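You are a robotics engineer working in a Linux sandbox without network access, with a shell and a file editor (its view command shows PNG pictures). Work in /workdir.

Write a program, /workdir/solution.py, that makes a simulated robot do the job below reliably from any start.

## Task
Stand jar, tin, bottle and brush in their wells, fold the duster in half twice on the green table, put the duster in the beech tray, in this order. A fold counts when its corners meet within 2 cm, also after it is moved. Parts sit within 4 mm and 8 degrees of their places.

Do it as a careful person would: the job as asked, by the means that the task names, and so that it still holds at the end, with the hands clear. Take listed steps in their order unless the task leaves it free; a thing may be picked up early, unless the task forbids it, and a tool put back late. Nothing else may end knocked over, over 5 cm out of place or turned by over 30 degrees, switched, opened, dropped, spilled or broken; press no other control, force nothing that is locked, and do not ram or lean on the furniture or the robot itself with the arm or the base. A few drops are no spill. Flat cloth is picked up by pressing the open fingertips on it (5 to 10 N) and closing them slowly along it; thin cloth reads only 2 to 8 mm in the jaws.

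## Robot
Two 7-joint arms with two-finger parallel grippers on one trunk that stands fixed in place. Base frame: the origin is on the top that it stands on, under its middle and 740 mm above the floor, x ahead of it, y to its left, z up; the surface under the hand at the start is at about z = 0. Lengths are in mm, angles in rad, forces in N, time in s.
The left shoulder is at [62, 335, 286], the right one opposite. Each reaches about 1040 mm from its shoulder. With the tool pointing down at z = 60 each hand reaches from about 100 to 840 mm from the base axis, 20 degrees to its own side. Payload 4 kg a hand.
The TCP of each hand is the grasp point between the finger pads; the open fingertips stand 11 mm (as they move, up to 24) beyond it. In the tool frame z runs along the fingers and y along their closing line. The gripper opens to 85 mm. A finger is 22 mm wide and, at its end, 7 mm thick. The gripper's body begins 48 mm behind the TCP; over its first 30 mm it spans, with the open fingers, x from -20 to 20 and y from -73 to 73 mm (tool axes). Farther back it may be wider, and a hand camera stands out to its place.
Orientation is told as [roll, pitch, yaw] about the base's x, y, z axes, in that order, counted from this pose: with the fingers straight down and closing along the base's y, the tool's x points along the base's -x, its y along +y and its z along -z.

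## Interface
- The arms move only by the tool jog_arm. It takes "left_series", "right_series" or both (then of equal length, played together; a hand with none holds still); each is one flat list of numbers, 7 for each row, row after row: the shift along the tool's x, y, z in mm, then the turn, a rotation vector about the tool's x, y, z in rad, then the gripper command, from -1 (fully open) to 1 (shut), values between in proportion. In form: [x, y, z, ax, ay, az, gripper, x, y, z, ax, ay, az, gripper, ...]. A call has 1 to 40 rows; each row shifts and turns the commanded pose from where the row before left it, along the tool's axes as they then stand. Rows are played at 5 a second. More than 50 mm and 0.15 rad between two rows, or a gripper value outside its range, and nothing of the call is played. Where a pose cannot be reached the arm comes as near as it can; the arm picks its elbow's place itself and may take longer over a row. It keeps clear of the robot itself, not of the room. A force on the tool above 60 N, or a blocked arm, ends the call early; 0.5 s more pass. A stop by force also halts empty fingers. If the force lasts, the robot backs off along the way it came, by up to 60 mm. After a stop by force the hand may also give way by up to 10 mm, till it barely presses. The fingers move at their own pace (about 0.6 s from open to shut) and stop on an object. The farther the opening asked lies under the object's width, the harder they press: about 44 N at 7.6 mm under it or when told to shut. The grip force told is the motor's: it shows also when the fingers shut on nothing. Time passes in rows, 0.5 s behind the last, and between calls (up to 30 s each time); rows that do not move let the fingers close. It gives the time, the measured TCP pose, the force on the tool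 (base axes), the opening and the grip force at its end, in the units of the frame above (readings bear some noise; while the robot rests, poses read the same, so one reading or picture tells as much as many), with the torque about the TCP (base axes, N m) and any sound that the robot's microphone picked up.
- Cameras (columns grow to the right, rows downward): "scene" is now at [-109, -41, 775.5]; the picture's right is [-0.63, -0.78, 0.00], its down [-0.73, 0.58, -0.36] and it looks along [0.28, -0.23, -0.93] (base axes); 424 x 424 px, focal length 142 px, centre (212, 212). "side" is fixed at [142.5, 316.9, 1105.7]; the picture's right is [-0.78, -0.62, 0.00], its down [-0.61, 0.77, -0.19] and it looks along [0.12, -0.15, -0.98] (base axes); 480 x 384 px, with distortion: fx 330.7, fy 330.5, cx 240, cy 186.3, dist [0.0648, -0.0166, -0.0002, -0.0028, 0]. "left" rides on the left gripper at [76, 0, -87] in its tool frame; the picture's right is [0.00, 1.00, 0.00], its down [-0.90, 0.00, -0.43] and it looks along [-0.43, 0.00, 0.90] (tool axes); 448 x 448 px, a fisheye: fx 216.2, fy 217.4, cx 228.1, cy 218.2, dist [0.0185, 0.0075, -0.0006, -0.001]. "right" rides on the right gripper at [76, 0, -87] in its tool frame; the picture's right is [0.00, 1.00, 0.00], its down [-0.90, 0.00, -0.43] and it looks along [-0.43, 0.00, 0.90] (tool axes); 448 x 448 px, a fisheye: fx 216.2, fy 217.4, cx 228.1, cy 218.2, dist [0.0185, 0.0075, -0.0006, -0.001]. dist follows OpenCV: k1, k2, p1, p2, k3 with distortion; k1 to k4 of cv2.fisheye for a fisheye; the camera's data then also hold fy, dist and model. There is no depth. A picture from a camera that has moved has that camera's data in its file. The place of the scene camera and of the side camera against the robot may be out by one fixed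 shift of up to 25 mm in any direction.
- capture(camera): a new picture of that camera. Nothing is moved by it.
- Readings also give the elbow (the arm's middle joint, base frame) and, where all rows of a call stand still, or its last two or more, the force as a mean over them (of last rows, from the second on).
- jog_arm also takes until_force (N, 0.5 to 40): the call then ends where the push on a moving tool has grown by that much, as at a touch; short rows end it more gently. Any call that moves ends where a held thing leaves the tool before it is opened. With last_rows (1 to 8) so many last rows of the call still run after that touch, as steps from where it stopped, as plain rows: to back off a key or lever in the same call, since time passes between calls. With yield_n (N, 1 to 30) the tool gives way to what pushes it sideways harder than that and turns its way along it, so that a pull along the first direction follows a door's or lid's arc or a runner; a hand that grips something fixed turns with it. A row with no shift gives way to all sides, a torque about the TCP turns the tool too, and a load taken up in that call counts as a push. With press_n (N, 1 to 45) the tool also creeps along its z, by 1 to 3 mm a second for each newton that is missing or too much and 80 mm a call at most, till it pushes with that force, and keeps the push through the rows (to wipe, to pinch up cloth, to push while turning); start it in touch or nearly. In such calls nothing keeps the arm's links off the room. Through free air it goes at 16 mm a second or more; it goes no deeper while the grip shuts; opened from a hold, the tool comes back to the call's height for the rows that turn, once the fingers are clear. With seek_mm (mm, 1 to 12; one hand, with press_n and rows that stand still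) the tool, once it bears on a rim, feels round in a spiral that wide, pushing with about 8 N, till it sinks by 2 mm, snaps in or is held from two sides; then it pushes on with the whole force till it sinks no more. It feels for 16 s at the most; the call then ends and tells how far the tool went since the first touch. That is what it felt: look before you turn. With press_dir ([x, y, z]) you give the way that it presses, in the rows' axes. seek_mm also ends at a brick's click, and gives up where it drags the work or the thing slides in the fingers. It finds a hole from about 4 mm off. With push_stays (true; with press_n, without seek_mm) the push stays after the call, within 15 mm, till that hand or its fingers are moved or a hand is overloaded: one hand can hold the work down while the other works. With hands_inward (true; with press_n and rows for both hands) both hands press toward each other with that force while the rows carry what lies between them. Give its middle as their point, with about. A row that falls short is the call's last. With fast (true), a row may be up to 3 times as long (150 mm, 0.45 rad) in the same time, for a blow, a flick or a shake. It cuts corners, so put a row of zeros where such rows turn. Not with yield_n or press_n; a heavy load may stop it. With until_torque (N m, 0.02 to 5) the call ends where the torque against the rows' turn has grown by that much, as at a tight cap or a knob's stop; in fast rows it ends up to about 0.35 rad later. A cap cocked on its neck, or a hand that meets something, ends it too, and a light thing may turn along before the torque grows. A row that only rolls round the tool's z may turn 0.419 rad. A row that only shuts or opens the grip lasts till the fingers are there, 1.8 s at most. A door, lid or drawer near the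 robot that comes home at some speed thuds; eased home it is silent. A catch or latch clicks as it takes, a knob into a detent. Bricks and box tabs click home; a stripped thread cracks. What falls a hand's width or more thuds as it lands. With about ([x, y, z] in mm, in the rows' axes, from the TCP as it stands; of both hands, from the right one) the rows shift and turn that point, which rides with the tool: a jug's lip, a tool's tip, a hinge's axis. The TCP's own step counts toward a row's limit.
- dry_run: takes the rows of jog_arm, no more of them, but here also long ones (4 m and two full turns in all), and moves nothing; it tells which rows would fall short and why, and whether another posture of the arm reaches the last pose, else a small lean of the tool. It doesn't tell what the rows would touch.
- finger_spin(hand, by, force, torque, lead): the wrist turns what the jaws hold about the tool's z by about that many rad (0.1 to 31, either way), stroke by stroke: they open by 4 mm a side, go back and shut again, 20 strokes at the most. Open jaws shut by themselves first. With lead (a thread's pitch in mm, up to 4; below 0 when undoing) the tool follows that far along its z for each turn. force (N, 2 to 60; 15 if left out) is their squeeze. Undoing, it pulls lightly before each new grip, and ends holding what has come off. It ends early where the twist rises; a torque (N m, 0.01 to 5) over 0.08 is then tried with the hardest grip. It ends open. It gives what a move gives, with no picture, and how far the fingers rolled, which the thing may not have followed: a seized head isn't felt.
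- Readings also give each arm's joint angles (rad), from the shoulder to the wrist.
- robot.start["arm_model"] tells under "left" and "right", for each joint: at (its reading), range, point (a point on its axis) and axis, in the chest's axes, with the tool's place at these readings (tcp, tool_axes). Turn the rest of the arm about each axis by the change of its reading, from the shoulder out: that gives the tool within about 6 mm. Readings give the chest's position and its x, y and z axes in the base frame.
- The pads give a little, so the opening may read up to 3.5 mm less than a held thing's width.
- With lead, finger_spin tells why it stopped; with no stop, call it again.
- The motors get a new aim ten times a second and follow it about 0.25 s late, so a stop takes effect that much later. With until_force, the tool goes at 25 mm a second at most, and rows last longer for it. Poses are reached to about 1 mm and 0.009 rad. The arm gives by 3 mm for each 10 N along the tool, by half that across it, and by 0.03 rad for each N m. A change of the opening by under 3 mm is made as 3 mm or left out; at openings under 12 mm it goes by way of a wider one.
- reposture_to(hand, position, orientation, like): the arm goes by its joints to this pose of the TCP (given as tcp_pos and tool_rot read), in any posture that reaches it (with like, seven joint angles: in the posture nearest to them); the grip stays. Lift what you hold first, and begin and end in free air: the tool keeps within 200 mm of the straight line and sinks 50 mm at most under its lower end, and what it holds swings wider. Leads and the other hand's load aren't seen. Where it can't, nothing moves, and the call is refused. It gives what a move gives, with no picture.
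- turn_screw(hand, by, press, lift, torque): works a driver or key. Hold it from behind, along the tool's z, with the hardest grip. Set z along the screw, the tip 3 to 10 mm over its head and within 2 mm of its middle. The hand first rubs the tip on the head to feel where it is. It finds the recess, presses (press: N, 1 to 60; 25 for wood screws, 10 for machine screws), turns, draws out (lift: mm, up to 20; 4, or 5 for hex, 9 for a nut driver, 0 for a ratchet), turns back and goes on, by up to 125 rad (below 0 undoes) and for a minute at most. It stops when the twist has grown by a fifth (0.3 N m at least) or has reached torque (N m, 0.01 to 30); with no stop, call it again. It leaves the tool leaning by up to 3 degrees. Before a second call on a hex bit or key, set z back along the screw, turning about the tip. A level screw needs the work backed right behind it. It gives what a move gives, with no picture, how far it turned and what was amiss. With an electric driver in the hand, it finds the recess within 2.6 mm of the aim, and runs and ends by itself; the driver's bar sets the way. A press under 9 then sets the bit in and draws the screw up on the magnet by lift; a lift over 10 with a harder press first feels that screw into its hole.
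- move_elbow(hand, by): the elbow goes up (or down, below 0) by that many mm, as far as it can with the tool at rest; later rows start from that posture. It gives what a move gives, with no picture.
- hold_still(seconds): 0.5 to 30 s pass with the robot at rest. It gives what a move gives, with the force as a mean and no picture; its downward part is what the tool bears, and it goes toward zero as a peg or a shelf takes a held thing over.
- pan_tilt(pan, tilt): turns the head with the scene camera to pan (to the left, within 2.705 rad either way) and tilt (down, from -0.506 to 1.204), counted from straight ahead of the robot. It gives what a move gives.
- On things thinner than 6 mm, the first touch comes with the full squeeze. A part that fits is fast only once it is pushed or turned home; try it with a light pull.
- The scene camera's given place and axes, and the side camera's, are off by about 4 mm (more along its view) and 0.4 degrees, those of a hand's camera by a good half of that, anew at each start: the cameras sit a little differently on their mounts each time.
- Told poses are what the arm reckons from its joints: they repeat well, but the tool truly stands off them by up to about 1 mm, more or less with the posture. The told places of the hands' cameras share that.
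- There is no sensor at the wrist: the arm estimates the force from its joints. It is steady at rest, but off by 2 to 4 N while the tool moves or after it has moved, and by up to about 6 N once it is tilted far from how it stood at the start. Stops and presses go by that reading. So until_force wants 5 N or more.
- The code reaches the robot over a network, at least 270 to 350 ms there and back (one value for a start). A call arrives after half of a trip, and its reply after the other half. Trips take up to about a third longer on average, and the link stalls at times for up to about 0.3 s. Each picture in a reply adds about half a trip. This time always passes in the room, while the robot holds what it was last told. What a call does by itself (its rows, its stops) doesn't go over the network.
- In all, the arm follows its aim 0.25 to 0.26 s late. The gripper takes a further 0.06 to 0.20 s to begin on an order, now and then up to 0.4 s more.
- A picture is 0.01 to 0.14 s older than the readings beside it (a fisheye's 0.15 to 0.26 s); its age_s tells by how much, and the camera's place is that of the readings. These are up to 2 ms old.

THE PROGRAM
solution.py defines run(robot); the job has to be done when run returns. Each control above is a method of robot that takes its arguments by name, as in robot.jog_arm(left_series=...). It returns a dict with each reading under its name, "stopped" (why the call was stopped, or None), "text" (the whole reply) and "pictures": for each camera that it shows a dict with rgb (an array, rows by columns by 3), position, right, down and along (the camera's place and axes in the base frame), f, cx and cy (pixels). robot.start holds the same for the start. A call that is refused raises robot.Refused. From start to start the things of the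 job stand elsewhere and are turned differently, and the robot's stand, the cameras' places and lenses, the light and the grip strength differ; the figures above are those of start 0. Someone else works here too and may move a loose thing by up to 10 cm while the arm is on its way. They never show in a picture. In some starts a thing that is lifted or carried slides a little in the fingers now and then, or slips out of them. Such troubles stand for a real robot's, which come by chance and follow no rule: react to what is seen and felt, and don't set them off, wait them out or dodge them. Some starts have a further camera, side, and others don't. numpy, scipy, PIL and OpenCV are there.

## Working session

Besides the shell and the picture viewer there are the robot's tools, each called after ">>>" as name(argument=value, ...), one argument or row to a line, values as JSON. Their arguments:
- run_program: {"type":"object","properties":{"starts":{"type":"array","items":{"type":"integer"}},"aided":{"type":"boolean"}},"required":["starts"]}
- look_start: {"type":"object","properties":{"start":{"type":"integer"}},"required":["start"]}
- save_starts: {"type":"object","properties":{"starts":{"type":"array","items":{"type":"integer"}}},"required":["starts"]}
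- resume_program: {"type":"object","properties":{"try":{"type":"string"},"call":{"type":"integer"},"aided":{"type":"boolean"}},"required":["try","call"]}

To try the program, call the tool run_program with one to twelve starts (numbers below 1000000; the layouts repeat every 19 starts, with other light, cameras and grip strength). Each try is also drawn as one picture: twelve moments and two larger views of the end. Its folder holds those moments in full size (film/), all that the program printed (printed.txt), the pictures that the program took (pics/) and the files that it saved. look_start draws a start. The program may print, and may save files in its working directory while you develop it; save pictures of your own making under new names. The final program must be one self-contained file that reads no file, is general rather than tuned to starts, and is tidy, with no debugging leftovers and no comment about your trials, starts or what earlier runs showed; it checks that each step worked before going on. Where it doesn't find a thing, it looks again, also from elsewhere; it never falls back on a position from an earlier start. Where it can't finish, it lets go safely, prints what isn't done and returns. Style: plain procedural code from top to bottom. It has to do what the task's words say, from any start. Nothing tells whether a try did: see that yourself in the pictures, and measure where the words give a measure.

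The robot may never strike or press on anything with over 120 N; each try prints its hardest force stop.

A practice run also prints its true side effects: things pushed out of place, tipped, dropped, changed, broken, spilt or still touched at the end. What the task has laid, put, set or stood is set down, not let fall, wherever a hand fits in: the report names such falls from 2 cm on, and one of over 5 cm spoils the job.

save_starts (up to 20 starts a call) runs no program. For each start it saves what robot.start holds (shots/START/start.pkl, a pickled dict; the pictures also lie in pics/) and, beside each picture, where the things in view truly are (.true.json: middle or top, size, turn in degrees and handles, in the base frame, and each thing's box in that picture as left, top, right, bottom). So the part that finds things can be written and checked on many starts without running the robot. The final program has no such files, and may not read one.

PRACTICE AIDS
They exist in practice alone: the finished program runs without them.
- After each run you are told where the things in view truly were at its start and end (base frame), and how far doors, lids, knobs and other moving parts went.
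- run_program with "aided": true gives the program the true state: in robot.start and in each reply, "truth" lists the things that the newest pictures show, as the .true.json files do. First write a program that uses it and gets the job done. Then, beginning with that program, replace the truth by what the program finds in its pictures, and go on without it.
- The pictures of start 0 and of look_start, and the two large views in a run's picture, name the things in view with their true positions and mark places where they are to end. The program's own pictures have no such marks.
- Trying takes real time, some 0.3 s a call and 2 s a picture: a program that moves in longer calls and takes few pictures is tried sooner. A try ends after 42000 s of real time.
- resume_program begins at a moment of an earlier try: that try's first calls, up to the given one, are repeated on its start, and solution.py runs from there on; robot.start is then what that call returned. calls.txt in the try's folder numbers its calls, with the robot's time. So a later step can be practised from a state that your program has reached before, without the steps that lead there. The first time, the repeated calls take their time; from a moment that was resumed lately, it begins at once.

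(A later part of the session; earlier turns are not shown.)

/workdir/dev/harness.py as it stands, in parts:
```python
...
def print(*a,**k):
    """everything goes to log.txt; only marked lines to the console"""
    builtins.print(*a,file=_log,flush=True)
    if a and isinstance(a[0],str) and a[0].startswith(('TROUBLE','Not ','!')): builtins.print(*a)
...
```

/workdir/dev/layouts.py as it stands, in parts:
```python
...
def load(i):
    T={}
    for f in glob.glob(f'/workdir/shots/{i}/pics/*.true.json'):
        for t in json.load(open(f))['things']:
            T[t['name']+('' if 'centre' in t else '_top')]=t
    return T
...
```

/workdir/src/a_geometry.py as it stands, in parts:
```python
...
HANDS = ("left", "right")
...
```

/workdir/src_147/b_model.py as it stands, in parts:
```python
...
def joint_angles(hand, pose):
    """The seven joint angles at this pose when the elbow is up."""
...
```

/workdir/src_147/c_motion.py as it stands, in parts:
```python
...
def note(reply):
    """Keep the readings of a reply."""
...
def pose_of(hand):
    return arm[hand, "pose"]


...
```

```bash
cd /workdir; cat src/b_model.py src/c_motion.py; sed -n '388,410p' runs/148_start118/calls.txt | cut -c1-260
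```

```text
# ---------------------------------------------------------------- the arms' shape and reach

def elbow_and_wrist(hand, pose):
    """Where elbow and wrist stand at this pose when the elbow is up."""
    position, axes = pose
    wrist = position - HAND * axes[..., 2]
    span = np.clip(norm(wrist - SHOULDER[hand]), 150.0, UPPER_ARM + FOREARM - 0.1)[..., None]
    toward = unit(wrist - SHOULDER[hand])
    along = (UPPER_ARM ** 2 - FOREARM ** 2 + span ** 2) / (2 * span)
    upward = unit(UP - toward * toward[..., 2:])
    return SHOULDER[hand] + toward * along + upward * np.sqrt(np.maximum(UPPER_ARM ** 2 - along ** 2, 0)), wrist


def joint_angles(hand, pose):
    """The seven joint angles at this pose when the elbow is up."""
    elbow, wrist = elbow_and_wrist(hand, pose)
    bearing = angle_of(wrist - SHOULDER[hand])
    outward = heading(bearing)
    upper, fore = elbow - SHOULDER[hand], unit(wrist - elbow)
    lift = np.arctan2(np.sum(upper * outward, -1), upper[..., 2])
    slope = np.arctan2(np.sum(fore * outward, -1), fore[..., 2]) % (2 * np.pi)
    frame = np.stack([np.cross(across(outward), fore), across(outward), fore], -2)
    local = frame @ (pose[1] * [-1, -1, 1])
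    bend = np.arccos(np.clip(local[..., 2, 2], -1, 1))
    twist = np.arctan2(local[..., 1, 2], local[..., 0, 2])
    roll = np.arctan2(local[..., 2, 1], -local[..., 2, 0])
    back = np.abs(twist) > np.pi / 2
    twist, bend, roll = wrap(twist + np.pi * back), np.where(back, -bend, bend), wrap(roll + np.pi * back)
    side = SIDE[hand]
    return np.stack([-side * bearing, lift, 0 * lift, slope - lift, side * twist, bend, side * roll], -1)


def strain(hand, pose):
    """0 for a pose that the arm holds with ease, 1 and more for one that it should not try."""
    position, axes = pose
    elbow, wrist = elbow_and_wrist(hand, pose)
    span = norm(wrist - SHOULDER[hand])
    bearing = angle_of(wrist - SHOULDER[hand])
    bend = np.arccos(np.clip(np.sum(unit(wrist - elbow) * axes[..., 2], -1), -1, 1))
    spin = np.abs(wrap(facing_of(axes) - bearing))
    limits = [(span - 670) / 52, (310 - span) / 52, (bend - 1.65) / 0.3, (spin - 2.2) / 0.55,
              (np.abs(bearing) - 2.0) / 0.5, (200 - norm((wrist - SHOULDER[hand])[..., :2])) / 70,
              (160 - norm((position - SHOULDER[hand])[..., :2])) / 45]
    return np.maximum(np.max(limits, axis=0), 0) ** 2


def lean_of(axes):
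    """The level vector along which the wrist leans, as long as the lean's angle."""
    back = -axes[..., 2]
    return unit(at_height(back)) * np.arccos(np.clip(back[..., 2:], -1, 1))


def facing_of(axes):
    """The angle toward which the camera would stand if the tool did not lean."""
    back, x = -axes[..., 2], axes[..., 0]
    return angle_of(x - back * x[..., 2:] / (1 + back[..., 2:]))


def arm_balls(hand, pose):
    """Balls that cover the arm at this pose: their middles and radii."""
    position, axes = pose
    elbow, wrist = elbow_and_wrist(hand, pose)
    shoulder = SHOULDER[hand] + 0 * wrist
    links = [shoulder - UP * z for z in (240, 160, 80)]
    links += [shoulder + (elbow - shoulder) * s for s in np.linspace(0, 1, 6)]
    links += [elbow + (wrist - elbow) * s for s in (0.25, 0.5, 0.75, 1)]
    parts = np.array([[0, 0, -245, 46], [0, 0, -180, 42], [0, 0, -120, 40], [80, 0, -101, 22], [62, 25, -155, 26],
                      [62, -25, -155, 26], [-40, 0, -101, 24], [0, 44, -62, 28], [0, -44, -62, 28], [0, 0, 0, 24]], float)
    middles = np.concatenate([np.stack(links, -2), in_base(pose, parts[:, :3])], -2)
    return middles, np.concatenate([np.full(len(links), 50.0), parts[:, 3]])


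def in_base(pose, points):
    """Points of the tool's frame in the base frame."""
    return pose[0][..., None, :] + points @ np.swapaxes(pose[1], -1, -2)


def distances(these, those):
    """The distance of each of these points from each of those."""
    squares = np.sum(these ** 2, -1)[..., :, None] + np.sum(those ** 2, -1)[..., None, :]
    return np.sqrt(np.maximum(squares - 2 * these @ np.swapaxes(those, -1, -2), 0))


def ball_gaps(hand, pose, other_pose):
    """The gap between each ball of this arm and each ball of the other one."""
    mine, my_radii = arm_balls(hand, pose)
    theirs, their_radii = arm_balls(OTHER[hand], other_pose)
    return distances(mine, theirs) - my_radii[:, None] - their_radii


def arm_gap(hand, pose, other_pose):
    """The least gap between this arm and the other one."""
    return ball_gaps(hand, pose, other_pose).min((-1, -2))


def room_gap(hand, pose):
    """The least gap between the arm and the mast, its own foot, or the room beyond the table's back and ends."""
    middles, radii = arm_balls(hand, pose)
    middle, angle, length, width = scene["table"]
    front = -across(heading(angle))
    gaps = [np.min(distances(middles, MAST[:, :3]) - MAST[:, 3], -1) - radii,
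            (middles - middle) @ front + width / 2 + 30 - radii,
            length / 2 + 280 - np.abs((middles - middle) @ heading(angle)) - radii]
    own = norm((middles[..., 13:, :] - SHOULDER[hand])[..., :2]) - 50 - radii[13:]
    return np.minimum(np.min(gaps, axis=(0, -1)), np.min(own, -1))


def feet_gap(points):
    """The level distance of points from the feet of the arms and of the mast."""
    return np.min([norm((points - foot)[..., :2]) - 55 for foot in (*SHOULDER.values(), MAST[0, :3], MAST[3, :3])], 0)


def hand_hull(opening):
    """Points all over the outside of the hand, in the tool's frame; the fingertips come first."""
    half, tip = opening / 2, tip_length(opening)
    outline = [(half, tip, 11), (half + 7, tip, 11), (half + 8, tip - 18, 11), (half + 13, tip - 35, 14),
               (half + 30, tip - 45, 17), (half / 2 + 52, -52, 17), (72, -78, 17), (half, tip - 35, 17),
               (20, -48, 20), (0, -48, 20), (38, -105, 20)]
    points = [(x * a, y * b, z) for y, z, x in outline for a in (-1, 1) for b in (-1, 1)]
    parts = [(65, 12, -84), (98, 12, -96), (88, 12, -120), (55, 16, -82), (-56, 18, -82), (-56, 18, -121),
             (82, 46, -138), (82, 46, -172), (40, 46, -138)]
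    points += [(x, y * b, z) for x, y, z in parts for b in (-1, 0, 1)]
    points += [(46 * math.cos(a), 46 * math.sin(a), z) for a in np.arange(8) * np.pi / 4 for z in (-150, -200, -250)]
    return np.array(points, float)


def things_gap(points, leave_out=()):
    """The least gap between these points and the things on the table."""
    gap = np.full(points.shape[:-1], 300.0)
    for name, (box, height) in scene["solids"].items():
        if name not in leave_out:
            level, above = box_distance(points, box), points[..., 2] - height
            if name == "tray":
                level = np.maximum(level, -5 - level)
            outside = np.hypot(np.maximum(level, 0), np.maximum(above, 0))
            gap = np.minimum(gap, outside + np.minimum(np.maximum(level, above), 0))
    return gap.min(-1)


def tight(gap, least, ample):
    """0 for an ample gap, 1 and more for one that is too small."""
    return np.maximum((ample - gap) / (ample - least), 0) ** 2


def missed_cost(hand, pose):
    """A cost for poses like those that the arm has failed to reach."""
    return sum(3 * np.exp(-(norm(pose[0] - position) / 70) ** 2 - 2 * np.sum((pose[1] - axes) ** 2, (-1, -2)))
               for position, axes in arm.get((hand, "missed"), []))


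def pose_cost(hand, pose):
    """How hard a pose is for one arm while the other is parked; from 1 on it should not be tried."""
    return (strain(hand, pose) + tight(room_gap(hand, pose), 15, 60) + missed_cost(hand, pose)
            + tight(arm_gap(hand, pose, scene["park"][OTHER[hand]]), 25, 80))


# ---------------------------------------------------------------- motion

def note(reply):
    """Keep the readings of a reply."""
    arm["readings"] = reply
    for hand in HANDS:
        axes = Rotation.from_euler("xyz", reply[hand + "_tool_rot"]).as_matrix() @ TOOL_DOWN
        arm[hand, "pose"] = np.array(reply[hand + "_tcp_pos"], float), axes
    return reply


def command(name, **arguments):
    """Use one of the robot's controls."""
    try:
        return note(getattr(arm["robot"], name)(**arguments))
    except arm["robot"].Refused as refusal:
        raise Trouble(f"{name} was refused ({refusal})") from refusal


def pose_of(hand):
    return arm[hand, "pose"]


def aim_of(hand):
    """The pose from which the next row counts: it differs from the true one while the hand presses."""
    return arm.get((hand, "aim"), pose_of(hand))


def opening_of(hand):
    return arm["readings"][hand + "_opening"]


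def shifted(pose, shift):
    return pose[0] + shift, pose[1]


def rows_along(paths, openings, step):
    """Cut the hands' paths into rows of equal number."""
    rows = {hand: [] for hand in paths}
    now = {hand: aim_of(hand) + (arm[hand, "opening"],) for hand in paths}
    for index in range(len(next(iter(paths.values())))):
        goal = {hand: tuple(paths[hand][index]) + (openings[hand][index],) for hand in paths}
        turns = {hand: turn_between(now[hand][1], goal[hand][1]) for hand in paths}
        count = max(max(1, math.ceil(norm(goal[hand][0] - now[hand][0]) / step), math.ceil(norm(turns[hand]) / 0.14))
                    for hand in paths)
        for hand in paths:
            for part in range(count):
                axes = now[hand][1] @ turn(turns[hand] * part / count)
                opening = now[hand][2] + (goal[hand][2] - now[hand][2]) * (part + 1) / count
                rows[hand].append([*((goal[hand][0] - now[hand][0]) / count @ axes), *(turns[hand] / count),
                                   np.clip(1 - opening / 42.5, -1, 1)])
        now = goal
    return rows


def jog(paths, openings=None, step=45.0, pressing=False, **options):
    """Take the hands through their lists of poses together. Tells whether they got to the end."""
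    if openings is None:
        openings = {hand: [arm[hand, "opening"]] * len(paths[hand]) for hand in paths}
    rows = rows_along(paths, openings, step)
    arrived = True
    for first in range(0, len(next(iter(rows.values()))), 40):
        series = {hand + "_series": [float(v) for row in rows[hand][first:first + 40] for v in row] for hand in rows}
        reply = command("jog_arm", **series, **options)
        for hand in rows:
            arm[hand, "opening"] = 42.5 * (1 - series[hand + "_series"][-1])
            arm.pop((hand, "aim"), None)
        if reply["stopped"] or "out of reach" in reply["text"]:
            arrived = False
            break
    if arrived and pressing:
        for hand in paths:
            arm[hand, "aim"] = tuple(paths[hand][-1])
    return arrived


def move(hand, *poses, opening=None, **options):
    """Take one hand through these poses in straight lines."""
    opening = arm[hand, "opening"] if opening is None else opening
    arm[hand, "opening"] = opening
    return jog({hand: poses}, **options)


def set_opening(hand, opening, rows=1):
    """Open or shut a hand where it stands."""
    return move(hand, *[aim_of(hand)] * rows, opening=opening)


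def to_polar(hand, pose):
    """A pose as seen from the arm's foot: bearing, radius, height, lean outward and sideways, spin."""
    offset = at_height(pose[0] - SHOULDER[hand])
    bearing, lean = angle_of(offset), lean_of(pose[1])
    return np.array([bearing, norm(offset), pose[0][2], lean @ heading(bearing), lean @ across(heading(bearing)),
                     wrap(facing_of(pose[1]) - bearing)])


def from_polar(hand, polar):
    bearing, radius, height, outward, sideways, spin = np.moveaxis(np.asarray(polar, float), -1, 0)
    way = heading(bearing)
    lean = way * outward[..., None] + across(way) * sideways[..., None]
    return at_height(SHOULDER[hand] + way * radius[..., None], height), tool_axes(bearing + spin, lean)


def polar_ends(hand, goal):
    """The present pose and the goal in polar terms, with the spins counted as the wrist joint counts them."""
    start, end = to_polar(hand, aim_of(hand)), to_polar(hand, goal)
    present = -SIDE[hand] * arm["readings"][hand + "_joint angles"][6]
    start[5] = present + wrap(start[5] - present)
    wrist_bearing = angle_of(elbow_and_wrist(hand, goal)[1] - SHOULDER[hand])
    wanted = wrap(facing_of(goal[1]) - wrist_bearing)
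    end[5] = wanted + wrap(end[5] - wanted)
    return start, end


def polar_path(hand, stations):
    """Poses along curves round the arm's foot through these polar stations."""
    polars = []
    for a, b in zip(stations, stations[1:]):
        positions, axes = from_polar(hand, np.linspace(a, b, 11))
        length = max(norm(np.diff(positions, axis=0)).max() / 44,
                     max(norm(turn_between(p, q)) for p, q in zip(axes, axes[1:])) / 0.135)
        polars += list(np.linspace(a, b, 1 + max(1, math.ceil(10 * length)))[1:])
    return from_polar(hand, np.array(polars))


def way_to(hand, goal, opening, lowest):
    """Poses along a low way to the goal that keeps the hand clear of everything, and what it holds over the table."""
    start, end = polar_ends(hand, goal)
    hull = np.concatenate([hand_hull(arm[hand, "opening"] if opening is None else opening), arm[hand, "load"]])
    holding_something = len(arm[hand, "load"]) > 0 or arm[hand, "opening"] < 1
    ways = []
    for floor in (lowest, lowest + 25, lowest + 50, lowest + 80, lowest + 120):
        first, last = (np.r_[s[:2], max(s[2], floor), s[3:]] for s in (start, end))
        for radius, rise in ((None, 0), (300, 0), (400, 0), (520, 0), (300, 120), (400, 120), (520, 120)):
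            between = [first + (last - first) * s for s in (0.2, 0.8) if radius]
            stations = [first, *(np.r_[s[0], radius, s[2] + rise, s[3:]] for s in between), last]
            path = polar_path(hand, [first] + stations)
            points = in_base(path, hull)
            cost = np.max(strain(hand, path) + tight(room_gap(hand, path), 15, 60)
                          + tight(arm_gap(hand, path, pose_of(OTHER[hand])), 25, 80)
                          + 3 * tight(np.minimum(things_gap(points), points[..., 2].min(-1)), 5, 16)
                          + holding_something * np.minimum(tight(-box_distance(path[0], scene["table"]), 0, 60), 1))
            ways.append((max(cost, 0.4) + 0.2 * bool(radius) + floor / 1000, stations))
            if cost < 0.4:
                break
    stations = min(ways, key=lambda way: way[0])[1]
    return zip(*polar_path(hand, [start] + [s for s in stations if norm(s - start) > 0 and norm(s - end) > 0] + [end]))


def travel(hand, goal, opening=None, lowest=150.0, step=45.0):
    """Swing a hand to a pose. If a joint is at its end, sort the joints out and go on."""
    for attempt in range(3):
        if attempt or wrist_is_flipped(hand):
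            sort_joints(hand)
        if move(hand, *way_to(hand, goal, opening, lowest), opening=opening, step=step):
            raise_elbow(hand, 130)
            return
        if arm["readings"]["stopped"]:
            break
    arm[hand, "missed"].append(goal)
    raise Trouble(f"the {hand} hand did not get there: {arm['readings']['stopped'] or 'out of reach'}")


def wrist_is_flipped(hand):
    twist, bend = arm["readings"][hand + "_joint angles"][4:6]
    return abs(twist) > 2.1 and bend < -0.3


def sort_joints(hand):
    """Bring the arm back to its usual posture, at a high pose with the wrist nearly straight, where that takes little room."""
    present = to_polar(hand, pose_of(hand))
    polars = np.array([[present[0] + swing, radius, 300, -lean, 0, np.clip(present[5], -1, 1)]
                       for swing in (0, -0.4, 0.4, -0.8, 0.8) for radius in range(380, 601, 20) for lean in np.arange(0.3, 1.2, 0.05)])
    poses = from_polar(hand, polars)
    costs = (strain(hand, poses) + tight(room_gap(hand, poses), 60, 150) + 4 * np.abs(joint_angles(hand, poses)[:, 5] - 0.25)
             + tight(arm_gap(hand, poses, pose_of(OTHER[hand])), 60, 150) + 0.2 * np.abs(polars[:, 0] - present[0]))
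    pose = from_polar(hand, polars[np.argmin(costs)])
    move(hand, *way_to(hand, pose, None, 250.0))
    print("sort", hand, arm["readings"][hand + "_joint angles"])  # DEBUG
    reposture(hand, pose)
    print("sorted", hand, arm["readings"][hand + "_joint angles"])  # DEBUG


def raise_elbow(hand, slack):
    """Bring the elbow back up if it has swung aside by more than `slack`."""
    stray = elbow_and_wrist(hand, pose_of(hand))[0] - arm["readings"][hand + "_elbow"]
    if norm(stray) > slack and stray[2] > 6:
        command("move_elbow", hand=hand, by=float(stray[2]))


def reposture(hand, goal):
    """Go to a pose in free air by the joints, ending with the elbow up."""
    angles = Rotation.from_matrix(goal[1] @ TOOL_DOWN).as_euler("xyz")
    command("reposture_to", hand=hand, position=goal[0].tolist(), orientation=angles.tolist(), like=joint_angles(hand, goal).tolist())
    arm.pop((hand, "aim"), None)


def choose_parks():
    """Give each arm a high pose on its own side that is out of the other's way."""
    scene["park"] = {}
    for hand in HANDS:
        bearings = SIDE[hand] * np.arange(1.6, -0.1, -0.1)
        poses = from_polar(hand, [[bearing, 300, 330, 0, 0, 0] for bearing in bearings])
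        gaps = room_gap(hand, poses)
        best = int(np.argmax(gaps >= min(100, gaps.max())))
        scene["park"][hand] = poses[0][best], poses[1][best]


def park(hand):
    if norm(pose_of(hand)[0] - scene["park"][hand][0]) > 20:
        travel(hand, scene["park"][hand])
        raise_elbow(hand, 70)


def go(hand, goal, **options):
    """Travel to a pose with the other arm parked."""
    park(OTHER[hand])
    travel(hand, goal, **options)
388 1291.1 s move_elbow
389 1292.5 s jog_arm
390 1293.8 s jog_arm
391 1295.9 s jog_arm
392 1300.2 s jog_arm
393 1301.6 s jog_arm
394 1303.7 s jog_arm
395 1309.6 s jog_arm
396 1310.8 s jog_arm
397 1311.9 s jog_arm
398 1312.9 s jog_arm
399 1314.0 s jog_arm
400 1315.0 s jog_arm
401 1325.1 s jog_arm
402 1328.0 s jog_arm
403 1329.1 s jog_arm
404 1336.0 s jog_arm
405 1338.5 s move_elbow
406 1341.5 s jog_arm
407 1341.8 s capture
408 1346.3 s jog_arm
409 1352.1 s jog_arm
410 1352.4 s capture
```

```bash
cd /workdir; cat > /tmp/j1.py <<'E'
import glob,pickle,numpy as np,sys
src=''.join(open(f).read() for f in sorted(glob.glob('src/[a-j]_*.py')))
exec(src)
import collections
for d in sorted(glob.glob('runs/148_*'))+sorted(glob.glob('runs/147_*')):
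    out=[]
    fs=sorted(glob.glob(d+'/v*.pkl'))
    for f in fs:
        P=pickle.load(open(f,'rb')); r=P['readings']; note(r)
        for h in HANDS:
            j=np.array(r[h+'_joint angles']); e=joint_angles(h,pose_of(h))
            if abs(j[0]-e[0])>0.6: out.append(f'{f[-7:-4]}{h[0]}{"*" if P["camera"]==h else ""}:{j[0]-e[0]:.1f}/{j[1]:.1f}')
    print(d,len(fs),len(out),' '.join(out[:30]))
E
python3 /tmp/j1.py
```

```text
runs/148_start100 62 51 001l*:-0.9/0.1 008l*:-0.8/0.3 008r:1.0/-0.1 009r:1.0/-0.1 010r:1.0/-0.1 011r:1.0/-0.1 012r:1.0/-0.1 013r:1.0/-0.1 014r:1.0/-0.1 015r:1.0/-0.1 016r:1.0/-0.1 017r:1.0/-0.1 018r:1.0/-0.1 019r:1.0/-0.1 020r:1.0/-0.1 021r:1.0/-0.1 022r:1.0/-0.1 023r:1.0/-0.1 024r:1.0/-0.1 025r:1.0/-0.1 026r:1.0/-0.1 027r:1.0/-0.1 028r:1.0/-0.1 029l:0.9/-0.1 030l:0.9/-0.1 031r:0.6/-0.0 032l*:0.7/0.1 032r:0.6/-0.0 033l:0.8/-0.0 034l:1.0/-0.1
runs/148_start101 72 55 001l*:-0.8/0.1 004r*:-0.8/0.1 016l:0.7/-0.0 016r*:-0.7/0.1 017l:0.7/-0.0 018l:0.7/-0.0 019r:0.6/-0.0 020r:0.6/-0.0 021r:0.6/-0.0 022r:0.6/-0.0 023r:0.6/-0.0 024r:0.6/-0.0 025l:0.7/-0.1 026l:0.7/-0.1 027l:0.7/-0.0 028l:0.7/-0.1 029l:0.7/-0.0 030l:0.7/-0.0 031l:0.7/-0.0 032l:0.7/-0.0 033l:0.7/-0.0 034r:1.4/-0.2 035r:1.4/-0.2 036r:1.4/-0.2 037r:1.4/-0.2 038r:1.4/-0.2 039r:1.4/-0.2 040r:1.4/-0.2 041r:1.4/-0.2 042r:1.4/-0.2
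runs/148_start103 56 22 001l*:-0.9/0.1 004r*:-0.6/0.0 026r:0.9/-0.1 027l*:-0.8/0.0 027r:0.9/-0.1 028r:0.9/-0.1 029r:0.9/-0.1 032l:0.7/-0.0 033l:0.6/-0.0 034r:0.6/-0.0 035r:0.6/-0.0 036r:0.6/-0.0 037l:0.7/-0.0 038l:0.7/-0.0 041l:1.1/-0.1 042l:1.1/-0.1 044l:1.1/-0.1 045l:1.1/-0.1 048l:1.4/-0.2 050l:0.9/-0.0 051l:0.9/-0.0 052l:0.9/-0.0
runs/148_start104 79 60 004r*:-0.8/0.1 017l:0.8/-0.1 018l:0.8/-0.1 019l:0.8/-0.1 020l:0.8/-0.1 021l:0.8/-0.1 022l:0.8/-0.1 023l:0.8/-0.1 024l:0.8/-0.1 025l:0.8/-0.1 026l:0.8/-0.1 027l:0.8/-0.1 028l:0.8/-0.1 029l:0.8/-0.1 030l:0.8/-0.1 031l:0.8/-0.1 032r:1.4/-0.2 033r:1.4/-0.2 034r:1.4/-0.2 035r:1.4/-0.2 036r:1.4/-0.2 037r:1.3/-0.2 038r:1.3/-0.1 039r:1.3/-0.1 040l:0.7/-0.1 041l:0.7/-0.1 042r:1.4/-0.2 043r:1.4/-0.2 044r:1.3/-0.1 045l:0.6/-0.0
runs/148_start106 69 39 001l*:-1.0/0.1 012l*:-0.9/0.1 038l*:-0.6/0.1 038r:1.3/-0.1 039l*:-0.6/0.1 039r:1.3/-0.1 040r:1.2/-0.1 041r:1.2/-0.1 043r:0.8/-0.1 044r:0.8/-0.1 045l:1.3/-0.2 046l:1.3/-0.2 047l:1.1/-0.1 047r*:-0.6/-0.2 048l:1.1/-0.1 049l:1.2/-0.1 050l:1.2/-0.1 050r*:-0.8/-0.0 051l:1.2/-0.1 051r*:-0.7/0.3 054l:1.3/-0.1 055l:1.0/-0.1 055r*:0.7/-0.2 056l:1.0/-0.1 057l:1.0/-0.1 058r:1.3/-0.1 059l:1.0/-0.1 060l:1.0/-0.1 060r*:0.7/-0.1 061r:1.4/-0.2
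runs/148_start107 77 60 001l*:-0.7/0.1 004r*:-0.6/0.1 018r:0.9/-0.1 019r:0.9/-0.1 020r:0.9/-0.1 021r:0.9/-0.1 022r:0.9/-0.1 023l:1.0/-0.1 024l:1.0/-0.1 025l:1.0/-0.1 026l:1.0/-0.1 027l:1.0/-0.1 028l:1.0/-0.1 029l:1.0/-0.1 030l:1.0/-0.1 031r:0.8/-0.1 032l*:0.8/0.1 032r:0.8/-0.1 033l:0.8/-0.1 034l:0.9/-0.1 035l:1.0/-0.1 036l:1.0/-0.1 037l:1.0/-0.1 038r:0.8/-0.0 039l:1.0/-0.1 040l:1.0/-0.1 041l:1.0/-0.1 042r:1.1/-0.1 043r:1.1/-0.1 044l:0.9/-0.1
runs/148_start111 82 51 004r*:-0.8/0.1 011r:0.8/-0.0 012r:0.8/-0.0 013r:0.8/-0.0 019r:1.0/-0.1 020r:1.0/-0.1 021r:1.0/-0.1 026r:0.8/-0.1 027r:0.8/-0.1 028r:0.8/-0.1 034r:1.0/-0.1 035r:1.0/-0.1 036r:1.0/-0.1 040r:1.3/-0.1 041r:1.3/-0.1 042r:1.3/-0.1 043r:1.3/-0.1 044r:1.3/-0.1 045r:1.3/-0.1 046r:1.3/-0.1 050r:1.4/-0.2 051r:1.4/-0.2 052r:1.4/-0.2 053r:1.4/-0.2 054r:1.4/-0.2 058r:1.4/-0.2 059r:1.4/-0.2 060r:1.4/-0.2 061r:1.4/-0.2 062l*:0.7/0.0
runs/148_start112 53 35 001l*:-0.9/0.1 008r:0.6/-0.1 009r:0.6/-0.1 010r:0.6/-0.1 011r:0.6/-0.1 012r:0.6/-0.1 013r:0.6/-0.0 014l:0.9/-0.1 015l:0.9/-0.1 016l:0.9/-0.1 017l:0.9/-0.1 018l:0.9/-0.1 019l:0.9/-0.1 020l:0.9/-0.1 021l:0.9/-0.1 022l:0.9/-0.1 023l:0.9/-0.1 024l:0.9/-0.1 025l:0.9/-0.1 026l:0.9/-0.1 027l:0.9/-0.1 028l:0.9/-0.1 029l:0.9/-0.1 031l*:0.7/0.2 032l:0.6/-0.0 034l:0.8/-0.0 035l:0.8/-0.0 036l:0.6/-0.0 037l:0.7/-0.0 038l:0.8/-0.1
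runs/148_start113 67 58 001l*:-0.7/0.1 004r*:-0.7/0.1 014r:0.9/-0.1 015r:0.9/-0.1 016r:0.9/-0.1 017r:0.9/-0.1 018r:0.9/-0.1 019l:1.2/-0.1 020l:1.2/-0.1 021l:1.2/-0.1 022l:1.2/-0.1 023l:1.2/-0.1 024l:1.2/-0.1 025l:1.2/-0.1 026l:1.2/-0.1 027l:1.2/-0.1 028l:1.2/-0.1 029l:1.2/-0.1 030l:1.2/-0.1 031l:1.2/-0.1 032l:1.2/-0.1 033l*:0.6/0.4 033r:0.8/-0.1 034l*:0.9/0.1 034r:0.8/-0.1 035l:0.8/-0.0 036l:0.9/-0.1 037l:0.9/-0.1 038l:1.0/-0.1 038r*:-0.8/-0.2
runs/148_start118 131 114 001l*:-0.9/0.1 004r*:-0.9/0.1 007l*:-1.0/0.3 029l:0.7/-0.0 029r*:-0.8/0.2 030l:0.7/-0.0 030r*:-0.6/0.3 032l*:0.6/-0.2 033l:0.7/-0.0 034l:0.9/-0.1 035l:0.9/-0.1 036l:1.0/-0.1 038r:0.7/-0.0 039l*:-2.4/0.3 039r:0.7/-0.1 040l*:-2.3/-0.1 040r:0.7/-0.1 041l:-1.3/0.0 042l:-1.3/0.0 043l:0.9/-0.1 044l*:0.6/-0.3 045r*:0.7/-0.3 046l:0.6/-0.0 047l:0.6/-0.0 048l:0.6/-0.0 049r:1.1/-0.1 050l:0.9/-0.1 051l:0.9/-0.1 052r:0.6/-0.0 053r:0.6/-0.0
runs/148_start119 68 59 001l*:-1.1/0.1 008l*:-0.8/0.3 008r:1.0/-0.1 009r:1.0/-0.1 010r:1.0/-0.1 011r:1.0/-0.1 012l*:-0.7/0.0 012r:1.0/-0.1 013r:1.0/-0.1 014r:1.0/-0.1 016l:0.6/-0.0 019r:1.4/-0.2 020r:1.4/-0.2 021r:1.4/-0.2 022r:1.4/-0.2 023r:1.4/-0.2 024r:1.4/-0.2 025r:1.4/-0.2 026r:1.4/-0.2 027r:1.4/-0.2 028r:1.4/-0.2 029r:1.4/-0.2 030r:1.4/-0.2 031r:1.4/-0.2 032r:1.4/-0.2 033r:1.4/-0.2 034r:1.4/-0.2 035r:1.4/-0.2 036r:1.4/-0.2 037r:1.4/-0.2
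runs/148_start96 71 36 003r*:-1.0/0.1 008r*:-0.7/0.1 009r*:-1.1/0.3 010r*:-0.6/0.4 013r*:-1.2/0.1 014r*:-0.7/0.2 028r*:0.6/0.0 029r:1.4/-0.2 030r:1.4/-0.2 031r:1.4/-0.2 032r:1.4/-0.2 033r:1.4/-0.2 034l:0.7/-0.0 035l:0.7/-0.0 036r:0.9/-0.1 052r:0.8/-0.0 053r:0.8/-0.0 054r:0.8/-0.0 055r:0.8/-0.0 056r:0.8/-0.0 057r:0.8/-0.0 058r:0.8/-0.0 059r:0.9/-0.1 060r:0.9/-0.1 061r:0.9/-0.1 062r:0.9/-0.1 063l:1.3/-0.1 064r:1.0/-0.1 065r:1.4/-0.2 066l:0.8/-0.1
runs/147_start100 70 55 001l*:-1.0/0.1 008l*:-0.7/0.2 008r:0.8/-0.0 009r:0.8/-0.0 010r:0.8/-0.0 011r:0.8/-0.0 012r:0.8/-0.0 013r:0.8/-0.0 014r:0.8/-0.0 015r:0.8/-0.0 016r:0.8/-0.1 017r:0.8/-0.1 018r:0.8/-0.0 019r:0.8/-0.0 020r:0.8/-0.0 021r:0.8/-0.0 022r:0.8/-0.0 023r:0.8/-0.0 024r:0.8/-0.0 025r:0.8/-0.0 026r:0.8/-0.0 027r:0.8/-0.0 028r:0.8/-0.0 029l:0.9/-0.1 030l:0.9/-0.1 032l*:0.7/0.1 034l:0.9/-0.1 035l:0.6/-0.0 036r:0.8/-0.0 037l:0.8/-0.1
runs/147_start102 78 49 001l*:-1.0/0.1 004r*:-0.7/0.1 007l*:-0.6/0.3 022l*:-1.0/0.1 022r:1.1/-0.1 023r:1.1/-0.1 024r:1.1/-0.1 027r:1.1/-0.1 028r:1.1/-0.1 041l*:-0.9/0.1 041r:1.3/-0.1 042l*:-0.9/0.0 042r:1.3/-0.1 043r:1.3/-0.1 044l*:0.6/-0.1 044r:1.3/-0.1 047l:0.7/-0.0 048l:0.6/-0.0 049l:0.6/-0.0 050l:0.6/-0.0 052l:0.7/-0.0 052r*:0.9/-0.2 054r:1.4/-0.2 055l:0.8/-0.1 056r:1.4/-0.2 057r:1.4/-0.2 058r:1.4/-0.2 059r:1.4/-0.2 060r:1.5/-0.2 061r:1.5/-0.2
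runs/147_start104 70 57 001l*:-0.9/0.1 004r*:-1.0/0.1 007l*:-0.7/0.4 017l:0.7/-0.0 018l:0.7/-0.0 019l:0.7/-0.0 020l:0.7/-0.0 021l:0.7/-0.0 022l:0.7/-0.0 023l:0.7/-0.0 024l:0.7/-0.0 025l:0.7/-0.0 026l:0.7/-0.0 027l:0.7/-0.0 028l:0.7/-0.0 029l:0.7/-0.0 030l:0.7/-0.0 031l:0.7/-0.0 032r:1.4/-0.2 033r:1.4/-0.2 034r:1.4/-0.2 035r:1.4/-0.2 036r:1.3/-0.2 037r:1.2/-0.1 038r:1.2/-0.1 039r:1.3/-0.1 040r:1.3/-0.1 041r:1.3/-0.1 042r:1.1/-0.1 043r:1.1/-0.1
runs/147_start105 68 40 001l*:-1.0/0.1 004r*:-0.6/0.0 026l*:-0.7/0.2 032l:0.9/-0.1 032r*:-2.3/0.1 033r:-1.8/-0.0 034r:-1.8/-0.0 035r:-1.8/-0.0 036l:1.1/-0.1 036r*:-2.3/-0.2 037l:1.0/-0.1 037r*:-1.4/-0.2 038l:1.0/-0.1 041l:0.8/-0.0 042l:0.8/-0.0 043l:0.7/-0.0 044l:0.7/-0.0 046l:0.7/-0.1 047l:0.7/-0.0 048r:0.8/-0.1 049l:0.7/-0.0 050l:0.7/-0.0 051r:0.7/-0.0 052l:0.7/-0.1 053l:0.7/-0.1 054l:0.7/-0.1 055l:0.7/-0.0 056l:0.7/-0.0 057l:0.7/-0.0 058l:0.7/-0.0
runs/147_start108 72 61 001l*:-0.7/0.1 004r*:-0.7/0.1 007l*:-0.9/0.3 008l*:-0.7/0.2 017l:0.7/-0.1 018l:0.7/-0.1 019l:0.7/-0.1 020l:0.7/-0.1 021l:0.7/-0.1 022l:0.7/-0.1 023l:0.7/-0.1 024l:0.7/-0.1 025l:0.7/-0.1 026l:0.7/-0.1 027l:0.7/-0.1 028l:0.7/-0.1 029l:0.7/-0.1 030l:0.7/-0.1 031r:1.3/-0.1 032l*:0.7/-0.0 032r:1.3/-0.1 034l:0.8/-0.1 035l:0.8/-0.1 036l:1.1/-0.1 037l:1.0/-0.1 038l:1.0/-0.1 039l:1.3/-0.2 040r:0.6/-0.0 041l:1.3/-0.1 043l:1.4/-0.2
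runs/147_start109 55 46 001l*:-1.0/0.1 004r*:-0.7/0.1 008l:0.8/-0.1 009l:0.8/-0.1 010l:0.8/-0.1 011l:0.8/-0.1 012l:0.8/-0.1 013l:0.8/-0.1 014l:0.8/-0.1 015l:0.8/-0.1 016l:0.8/-0.1 017l:0.8/-0.1 018l:0.8/-0.1 019l:0.8/-0.1 020l:0.8/-0.1 021l:0.8/-0.1 022r:1.0/-0.1 023r:1.0/-0.1 024r:1.0/-0.1 025r:1.0/-0.1 026r:1.0/-0.1 027r:1.0/-0.1 028r:1.0/-0.1 029l*:0.8/0.2 029r:1.0/-0.1 032l:0.9/-0.1 033l:0.8/-0.1 034l:0.8/-0.0 035l:0.7/-0.0 036l:0.8/-0.0
runs/147_start110 91 86 001l*:-0.7/0.1 004r*:-0.8/0.1 008r*:-0.7/0.5 013l*:-0.7/0.1 013r:0.7/-0.1 014l*:-0.6/0.0 014r:0.7/-0.1 015r:0.7/-0.1 016r:0.7/-0.1 017l*:-0.7/0.4 017r:0.7/-0.1 018l*:-1.0/0.1 018r:0.7/-0.1 022l*:-0.7/0.0 022r:0.8/-0.1 023r:0.8/-0.1 024r:0.8/-0.1 025l*:-0.9/0.1 025r:0.8/-0.1 026r:0.8/-0.1 027r:0.8/-0.1 028r:0.8/-0.1 029l*:-1.0/0.1 029r:0.8/-0.1 030r:0.8/-0.1 031r:0.8/-0.1 032r:0.9/-0.0 033l*:-0.8/0.1 033r:1.4/-0.2 034l*:-1.2/0.3
runs/147_start112 73 55 001l*:-0.9/0.1 008r:0.6/-0.0 009r:0.6/-0.0 010r:0.6/-0.0 011r:0.6/-0.0 012r:0.6/-0.0 013r:0.6/-0.0 014l:0.9/-0.1 015l:0.9/-0.1 016l:0.9/-0.1 017l:0.9/-0.1 018l:0.9/-0.1 019l:0.9/-0.1 020l:0.9/-0.1 021l:0.9/-0.1 022l:0.9/-0.1 023l:0.9/-0.1 024l:0.9/-0.1 025l:0.9/-0.1 026l:0.9/-0.1 027l:0.9/-0.1 028l:0.9/-0.1 029l:0.9/-0.1 031l*:0.7/0.2 034l:0.7/-0.1 035l:0.7/-0.0 036l:0.7/-0.0 036r*:-0.8/0.1 039l:0.9/-0.0 040r:0.7/-0.0
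runs/147_start114 72 52 004r*:-0.7/0.1 008r*:-0.6/0.5 013r:1.0/-0.1 014r:1.0/-0.1 015r:1.0/-0.1 016r:1.0/-0.1 017r:1.0/-0.1 018r:1.0/-0.1 019l:0.7/-0.0 020l:0.7/-0.0 021l:0.7/-0.0 022r:0.9/-0.1 023r:0.9/-0.1 024r:0.9/-0.1 025r:0.9/-0.1 026r:0.9/-0.1 027r:0.9/-0.1 028r:0.9/-0.1 029r:0.9/-0.1 030r:0.9/-0.1 031r:0.9/-0.1 032r:0.9/-0.1 033r:0.9/-0.1 034r:1.0/-0.1 036r:1.3/-0.1 037r:1.2/-0.1 038r:1.2/-0.1 039l:0.9/-0.1 040l:0.9/-0.1 041r:1.4/-0.2
runs/147_start116 63 63 001l*:-0.9/0.1 004r*:-0.8/0.1 008l:1.0/-0.1 009l:1.0/-0.1 010l:1.0/-0.1 011l:1.0/-0.1 012l:1.0/-0.1 013l:1.0/-0.1 014l:1.0/-0.1 015l:1.0/-0.1 016l:1.0/-0.1 017l:1.0/-0.1 018l:1.0/-0.1 019l:1.0/-0.1 020l:1.0/-0.1 021l:1.0/-0.1 022l:1.0/-0.1 023l:1.0/-0.1 024l:1.0/-0.1 025l:1.0/-0.1 026l:1.0/-0.1 027l:1.0/-0.1 028l:1.0/-0.1 029r:0.7/-0.1 030r:0.7/-0.1 031r:0.7/-0.1 032l*:1.0/-0.3 032r:0.7/-0.1 033l:0.6/-0.0 034l:0.6/-0.0
runs/147_start117 102 62 001l*:-0.9/0.1 004r*:-0.6/0.1 015l*:-0.8/0.1 015r:0.9/-0.1 016r:0.9/-0.1 017r:0.9/-0.1 020r:0.9/-0.1 026r:0.7/-0.1 027r:0.7/-0.1 028r:0.7/-0.1 029r:0.7/-0.1 030l*:-0.8/0.1 030r:0.7/-0.1 031r:0.7/-0.1 032r:0.7/-0.1 035r:0.6/-0.0 040l*:-0.7/0.3 043l:1.2/-0.1 044l:1.2/-0.1 045l:1.2/-0.1 046l:1.2/-0.1 047l:1.2/-0.1 048l:1.2/-0.1 049l:1.2/-0.1 050l:1.2/-0.1 051l:1.2/-0.1 052l:1.2/-0.1 053l:1.2/-0.1 054l:1.2/-0.1 055l:1.2/-0.1
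runs/147_start99 88 44 001l*:-0.9/0.1 004r*:-0.7/0.1 007l*:-0.7/0.2 018l*:1.0/0.0 019l:1.3/-0.1 020l:1.3/-0.1 023l:0.9/-0.1 023r*:-0.7/0.2 024l:0.9/-0.1 025l:0.9/-0.1 026l:0.9/-0.1 027l:0.9/-0.1 032l:0.9/-0.1 033l:0.9/-0.1 034l:0.9/-0.1 035l:0.9/-0.1 035r*:-0.6/0.1 036l:0.9/-0.1 037l:0.9/-0.1 038l:0.9/-0.1 039l:0.9/-0.1 039r*:-0.7/0.1 040l:0.9/-0.1 043l*:0.7/0.0 044l:0.9/-0.1 045l:0.9/-0.1 051r*:-0.8/0.1 053r*:-0.7/0.1 056l:-0.7/0.0 057l:-0.7/0.0
```

```bash
cd /workdir; cat > /tmp/s1.py <<'E'
import glob,pickle,numpy as np,sys
src=''.join(open(f).read() for f in sorted(glob.glob('src/[a-j]_*.py')))
exec(src)
d='runs/148_start111'
for f in sorted(glob.glob(d+'/v*.pkl')):
    P=pickle.load(open(f,'rb')); T=P['truth']; T=T['things'] if isinstance(T,dict) else T
    j=[t for t in T if 'jar' in t['name']]
    print(f[-7:-4],P['camera'][0],round(P['readings']['time_s']),np.round(P['picture']['position']).tolist(),j[0].get('centre') if j else None,end=' | ')
E
python3 /tmp/s1.py | fold -w 220 | head -30; grep -c "joint 1 at its end" runs/14[1-8]_*/log.txt runs/13[0-9]_*/log.txt | grep -v ':0'
```

```text
001 l 20 [328.0, -8.0, 499.0] [397.0, -10.0, 35.0] | 002 l 24 [492.0, 332.0, 498.0] [397.0, -10.0, 35.0] | 003 l 27 [331.0, 668.0, 497.0] [397.0, -10.0, 35.0] | 004 r 34 [329.0, 9.0, 495.0] [397.0, -10.0, 35.0] | 005 r 4
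6 [367.0, -241.0, 301.0] [397.0, -10.0, 35.0] | 006 r 50 [214.0, 44.0, 302.0] [397.0, -10.0, 35.0] | 007 r 66 [321.0, 76.0, 268.0] [397.0, -10.0, 35.0] | 008 r 73 [321.0, 73.0, 269.0] [397.0, -10.0, 35.0] | 009 r 78 [394
.0, -10.0, 271.0] [397.0, -10.0, 35.0] | 010 r 80 [449.0, 42.0, 187.0] [397.0, -10.0, 35.0] | 011 l 105 [329.0, -7.0, 498.0] [414.0, 70.0, 23.0] | 012 l 108 [493.0, 330.0, 498.0] [414.0, 70.0, 23.0] | 013 l 112 [329.0, 6
67.0, 499.0] [414.0, 70.0, 23.0] | 014 r 119 [329.0, 8.0, 497.0] [414.0, 70.0, 23.0] | 015 r 132 [369.0, -242.0, 302.0] [414.0, 70.0, 23.0] | 016 r 135 [216.0, 44.0, 303.0] [414.0, 70.0, 23.0] | 017 r 148 [305.0, -158.0,
 263.0] [414.0, 70.0, 23.0] | 018 r 152 [399.0, -53.0, 127.0] [414.0, 70.0, 23.0] | 019 l 167 [328.0, -8.0, 498.0] [414.0, 70.0, 23.0] | 020 l 170 [490.0, 331.0, 498.0] [414.0, 70.0, 23.0] | 021 l 173 [329.0, 667.0, 500.
0] [414.0, 70.0, 23.0] | 022 r 181 [328.0, 8.0, 496.0] [414.0, 70.0, 23.0] | 023 r 192 [368.0, -241.0, 303.0] [414.0, 70.0, 23.0] | 024 r 196 [218.0, 45.0, 303.0] [414.0, 70.0, 23.0] | 025 r 207 [422.0, 101.0, 263.0] [41
4.0, 70.0, 23.0] | 026 l 237 [327.0, -7.0, 500.0] [481.0, 200.0, 23.0] | 027 l 241 [493.0, 329.0, 497.0] [481.0, 200.0, 23.0] | 028 l 244 [329.0, 669.0, 496.0] [481.0, 200.0, 23.0] | 029 r 252 [330.0, 7.0, 499.0] [481.0,
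 200.0, 23.0] | 030 r 264 [369.0, -241.0, 303.0] [481.0, 200.0, 23.0] | 031 r 268 [217.0, 44.0, 303.0] [481.0, 200.0, 23.0] | 032 r 281 [302.0, -154.0, 265.0] [481.0, 200.0, 23.0] | 033 r 284 [417.0, -234.0, 127.0] [481.
0, 200.0, 23.0] | 034 l 303 [329.0, -8.0, 498.0] [481.0, 200.0, 23.0] | 035 l 306 [492.0, 330.0, 497.0] [481.0, 200.0, 23.0] | 036 l 309 [329.0, 668.0, 498.0] [481.0, 200.0, 23.0] | 037 r 317 [326.0, 8.0, 498.0] [481.0, 
200.0, 23.0] | 038 r 330 [367.0, -242.0, 303.0] [481.0, 200.0, 23.0] | 039 r 333 [219.0, 45.0, 302.0] [481.0, 200.0, 23.0] | 040 l 355 [324.0, 76.0, 268.0] [481.0, 200.0, 23.0] | 041 l 360 [326.0, 74.0, 269.0] [481.0, 20
0.0, 23.0] | 042 l 364 [311.0, -154.0, 265.0] [481.0, 200.0, 23.0] | 043 l 368 [231.0, -247.0, 128.0] [481.0, 200.0, 23.0] | 044 l 376 [329.0, -8.0, 498.0] [481.0, 200.0, 23.0] | 045 l 379 [493.0, 329.0, 499.0] [481.0, 2
00.0, 23.0] | 046 l 382 [329.0, 668.0, 500.0] [481.0, 200.0, 23.0] | 047 r 389 [331.0, 7.0, 496.0] [481.0, 200.0, 23.0] | 048 r 401 [368.0, -242.0, 302.0] [481.0, 200.0, 23.0] | 049 r 404 [219.0, 44.0, 302.0] [481.0, 200
.0, 23.0] | 050 l 426 [300.0, -148.0, 273.0] [481.0, 200.0, 23.0] | 051 l 431 [276.0, -193.0, 179.0] [481.0, 200.0, 23.0] | 052 l 444 [329.0, -9.0, 498.0] [481.0, 200.0, 23.0] | 053 l 447 [492.0, 328.0, 500.0] [481.0, 20
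0.0, 23.0] | 054 l 451 [331.0, 668.0, 498.0] [481.0, 200.0, 23.0] | 055 r 458 [328.0, 8.0, 498.0] [481.0, 200.0, 23.0] | 056 r 470 [368.0, -243.0, 302.0] [481.0, 200.0, 23.0] | 057 r 474 [217.0, 45.0, 302.0] [481.0, 200.
0, 23.0] | 058 l 494 [312.0, -149.0, 264.0] [481.0, 200.0, 23.0] | 059 l 499 [229.0, -245.0, 127.0] [481.0, 200.0, 23.0] | 060 l 509 [330.0, -8.0, 498.0] [481.0, 200.0, 23.0] | 061 l 512 [493.0, 328.0, 499.0] [481.0, 200
.0, 23.0] | 062 l 515 [328.0, 668.0, 499.0] [481.0, 200.0, 23.0] | 063 r 522 [327.0, 8.0, 498.0] [481.0, 200.0, 23.0] | 064 r 534 [368.0, -242.0, 302.0] [481.0, 200.0, 23.0] | 065 r 538 [218.0, 45.0, 302.0] [481.0, 200.0
, 23.0] | 066 r 556 [-103.0, 229.0, 201.0] [481.0, 200.0, 23.0] | 067 l 574 [328.0, -8.0, 498.0] [481.0, 200.0, 23.0] | 068 l 577 [493.0, 330.0, 497.0] [481.0, 200.0, 23.0] | 069 l 581 [329.0, 668.0, 498.0] [481.0, 200.0
, 23.0] | 070 r 590 [329.0, 7.0, 500.0] [481.0, 200.0, 23.0] | 071 r 602 [368.0, -242.0, 304.0] [481.0, 200.0, 23.0] | 072 r 618 [217.0, 44.0, 302.0] [481.0, 200.0, 23.0] | 073 l 638 [310.0, -158.0, 263.0] [481.0, 200.0,
 23.0] | 074 l 643 [229.0, -245.0, 130.0] [481.0, 200.0, 23.0] | 075 l 650 [328.0, -8.0, 498.0] [481.0, 200.0, 23.0] | 076 l 654 [493.0, 329.0, 499.0] [481.0, 200.0, 23.0] | 077 l 657 [328.0, 669.0, 498.0] [481.0, 200.0,
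 23.0] | 078 r 664 [328.0, 10.0, 495.0] [481.0, 200.0, 23.0] | 079 r 676 [368.0, -242.0, 302.0] [481.0, 200.0, 23.0] | 080 r 681 [218.0, 44.0, 303.0] [481.0, 200.0, 23.0] | 081 l 702 [298.0, -149.0, 273.0] [481.0, 200.0,
 23.0] | 082 l 706 [275.0, -191.0, 180.0] [481.0, 200.0, 23.0] | runs/141_start100/log.txt:3
runs/141_start102/log.txt:1
runs/141_start109/log.txt:1
runs/147_start102/log.txt:4
runs/147_start110/log.txt:4
runs/147_start116/log.txt:1
runs/147_start99/log.txt:2
runs/148_start106/log.txt:2
runs/148_start111/log.txt:1
runs/148_start118/log.txt:6
runs/132_start82/log.txt:1
runs/134_start83/log.txt:1
runs/139_start108/log.txt:1
runs/139_start116/log.txt:2
```

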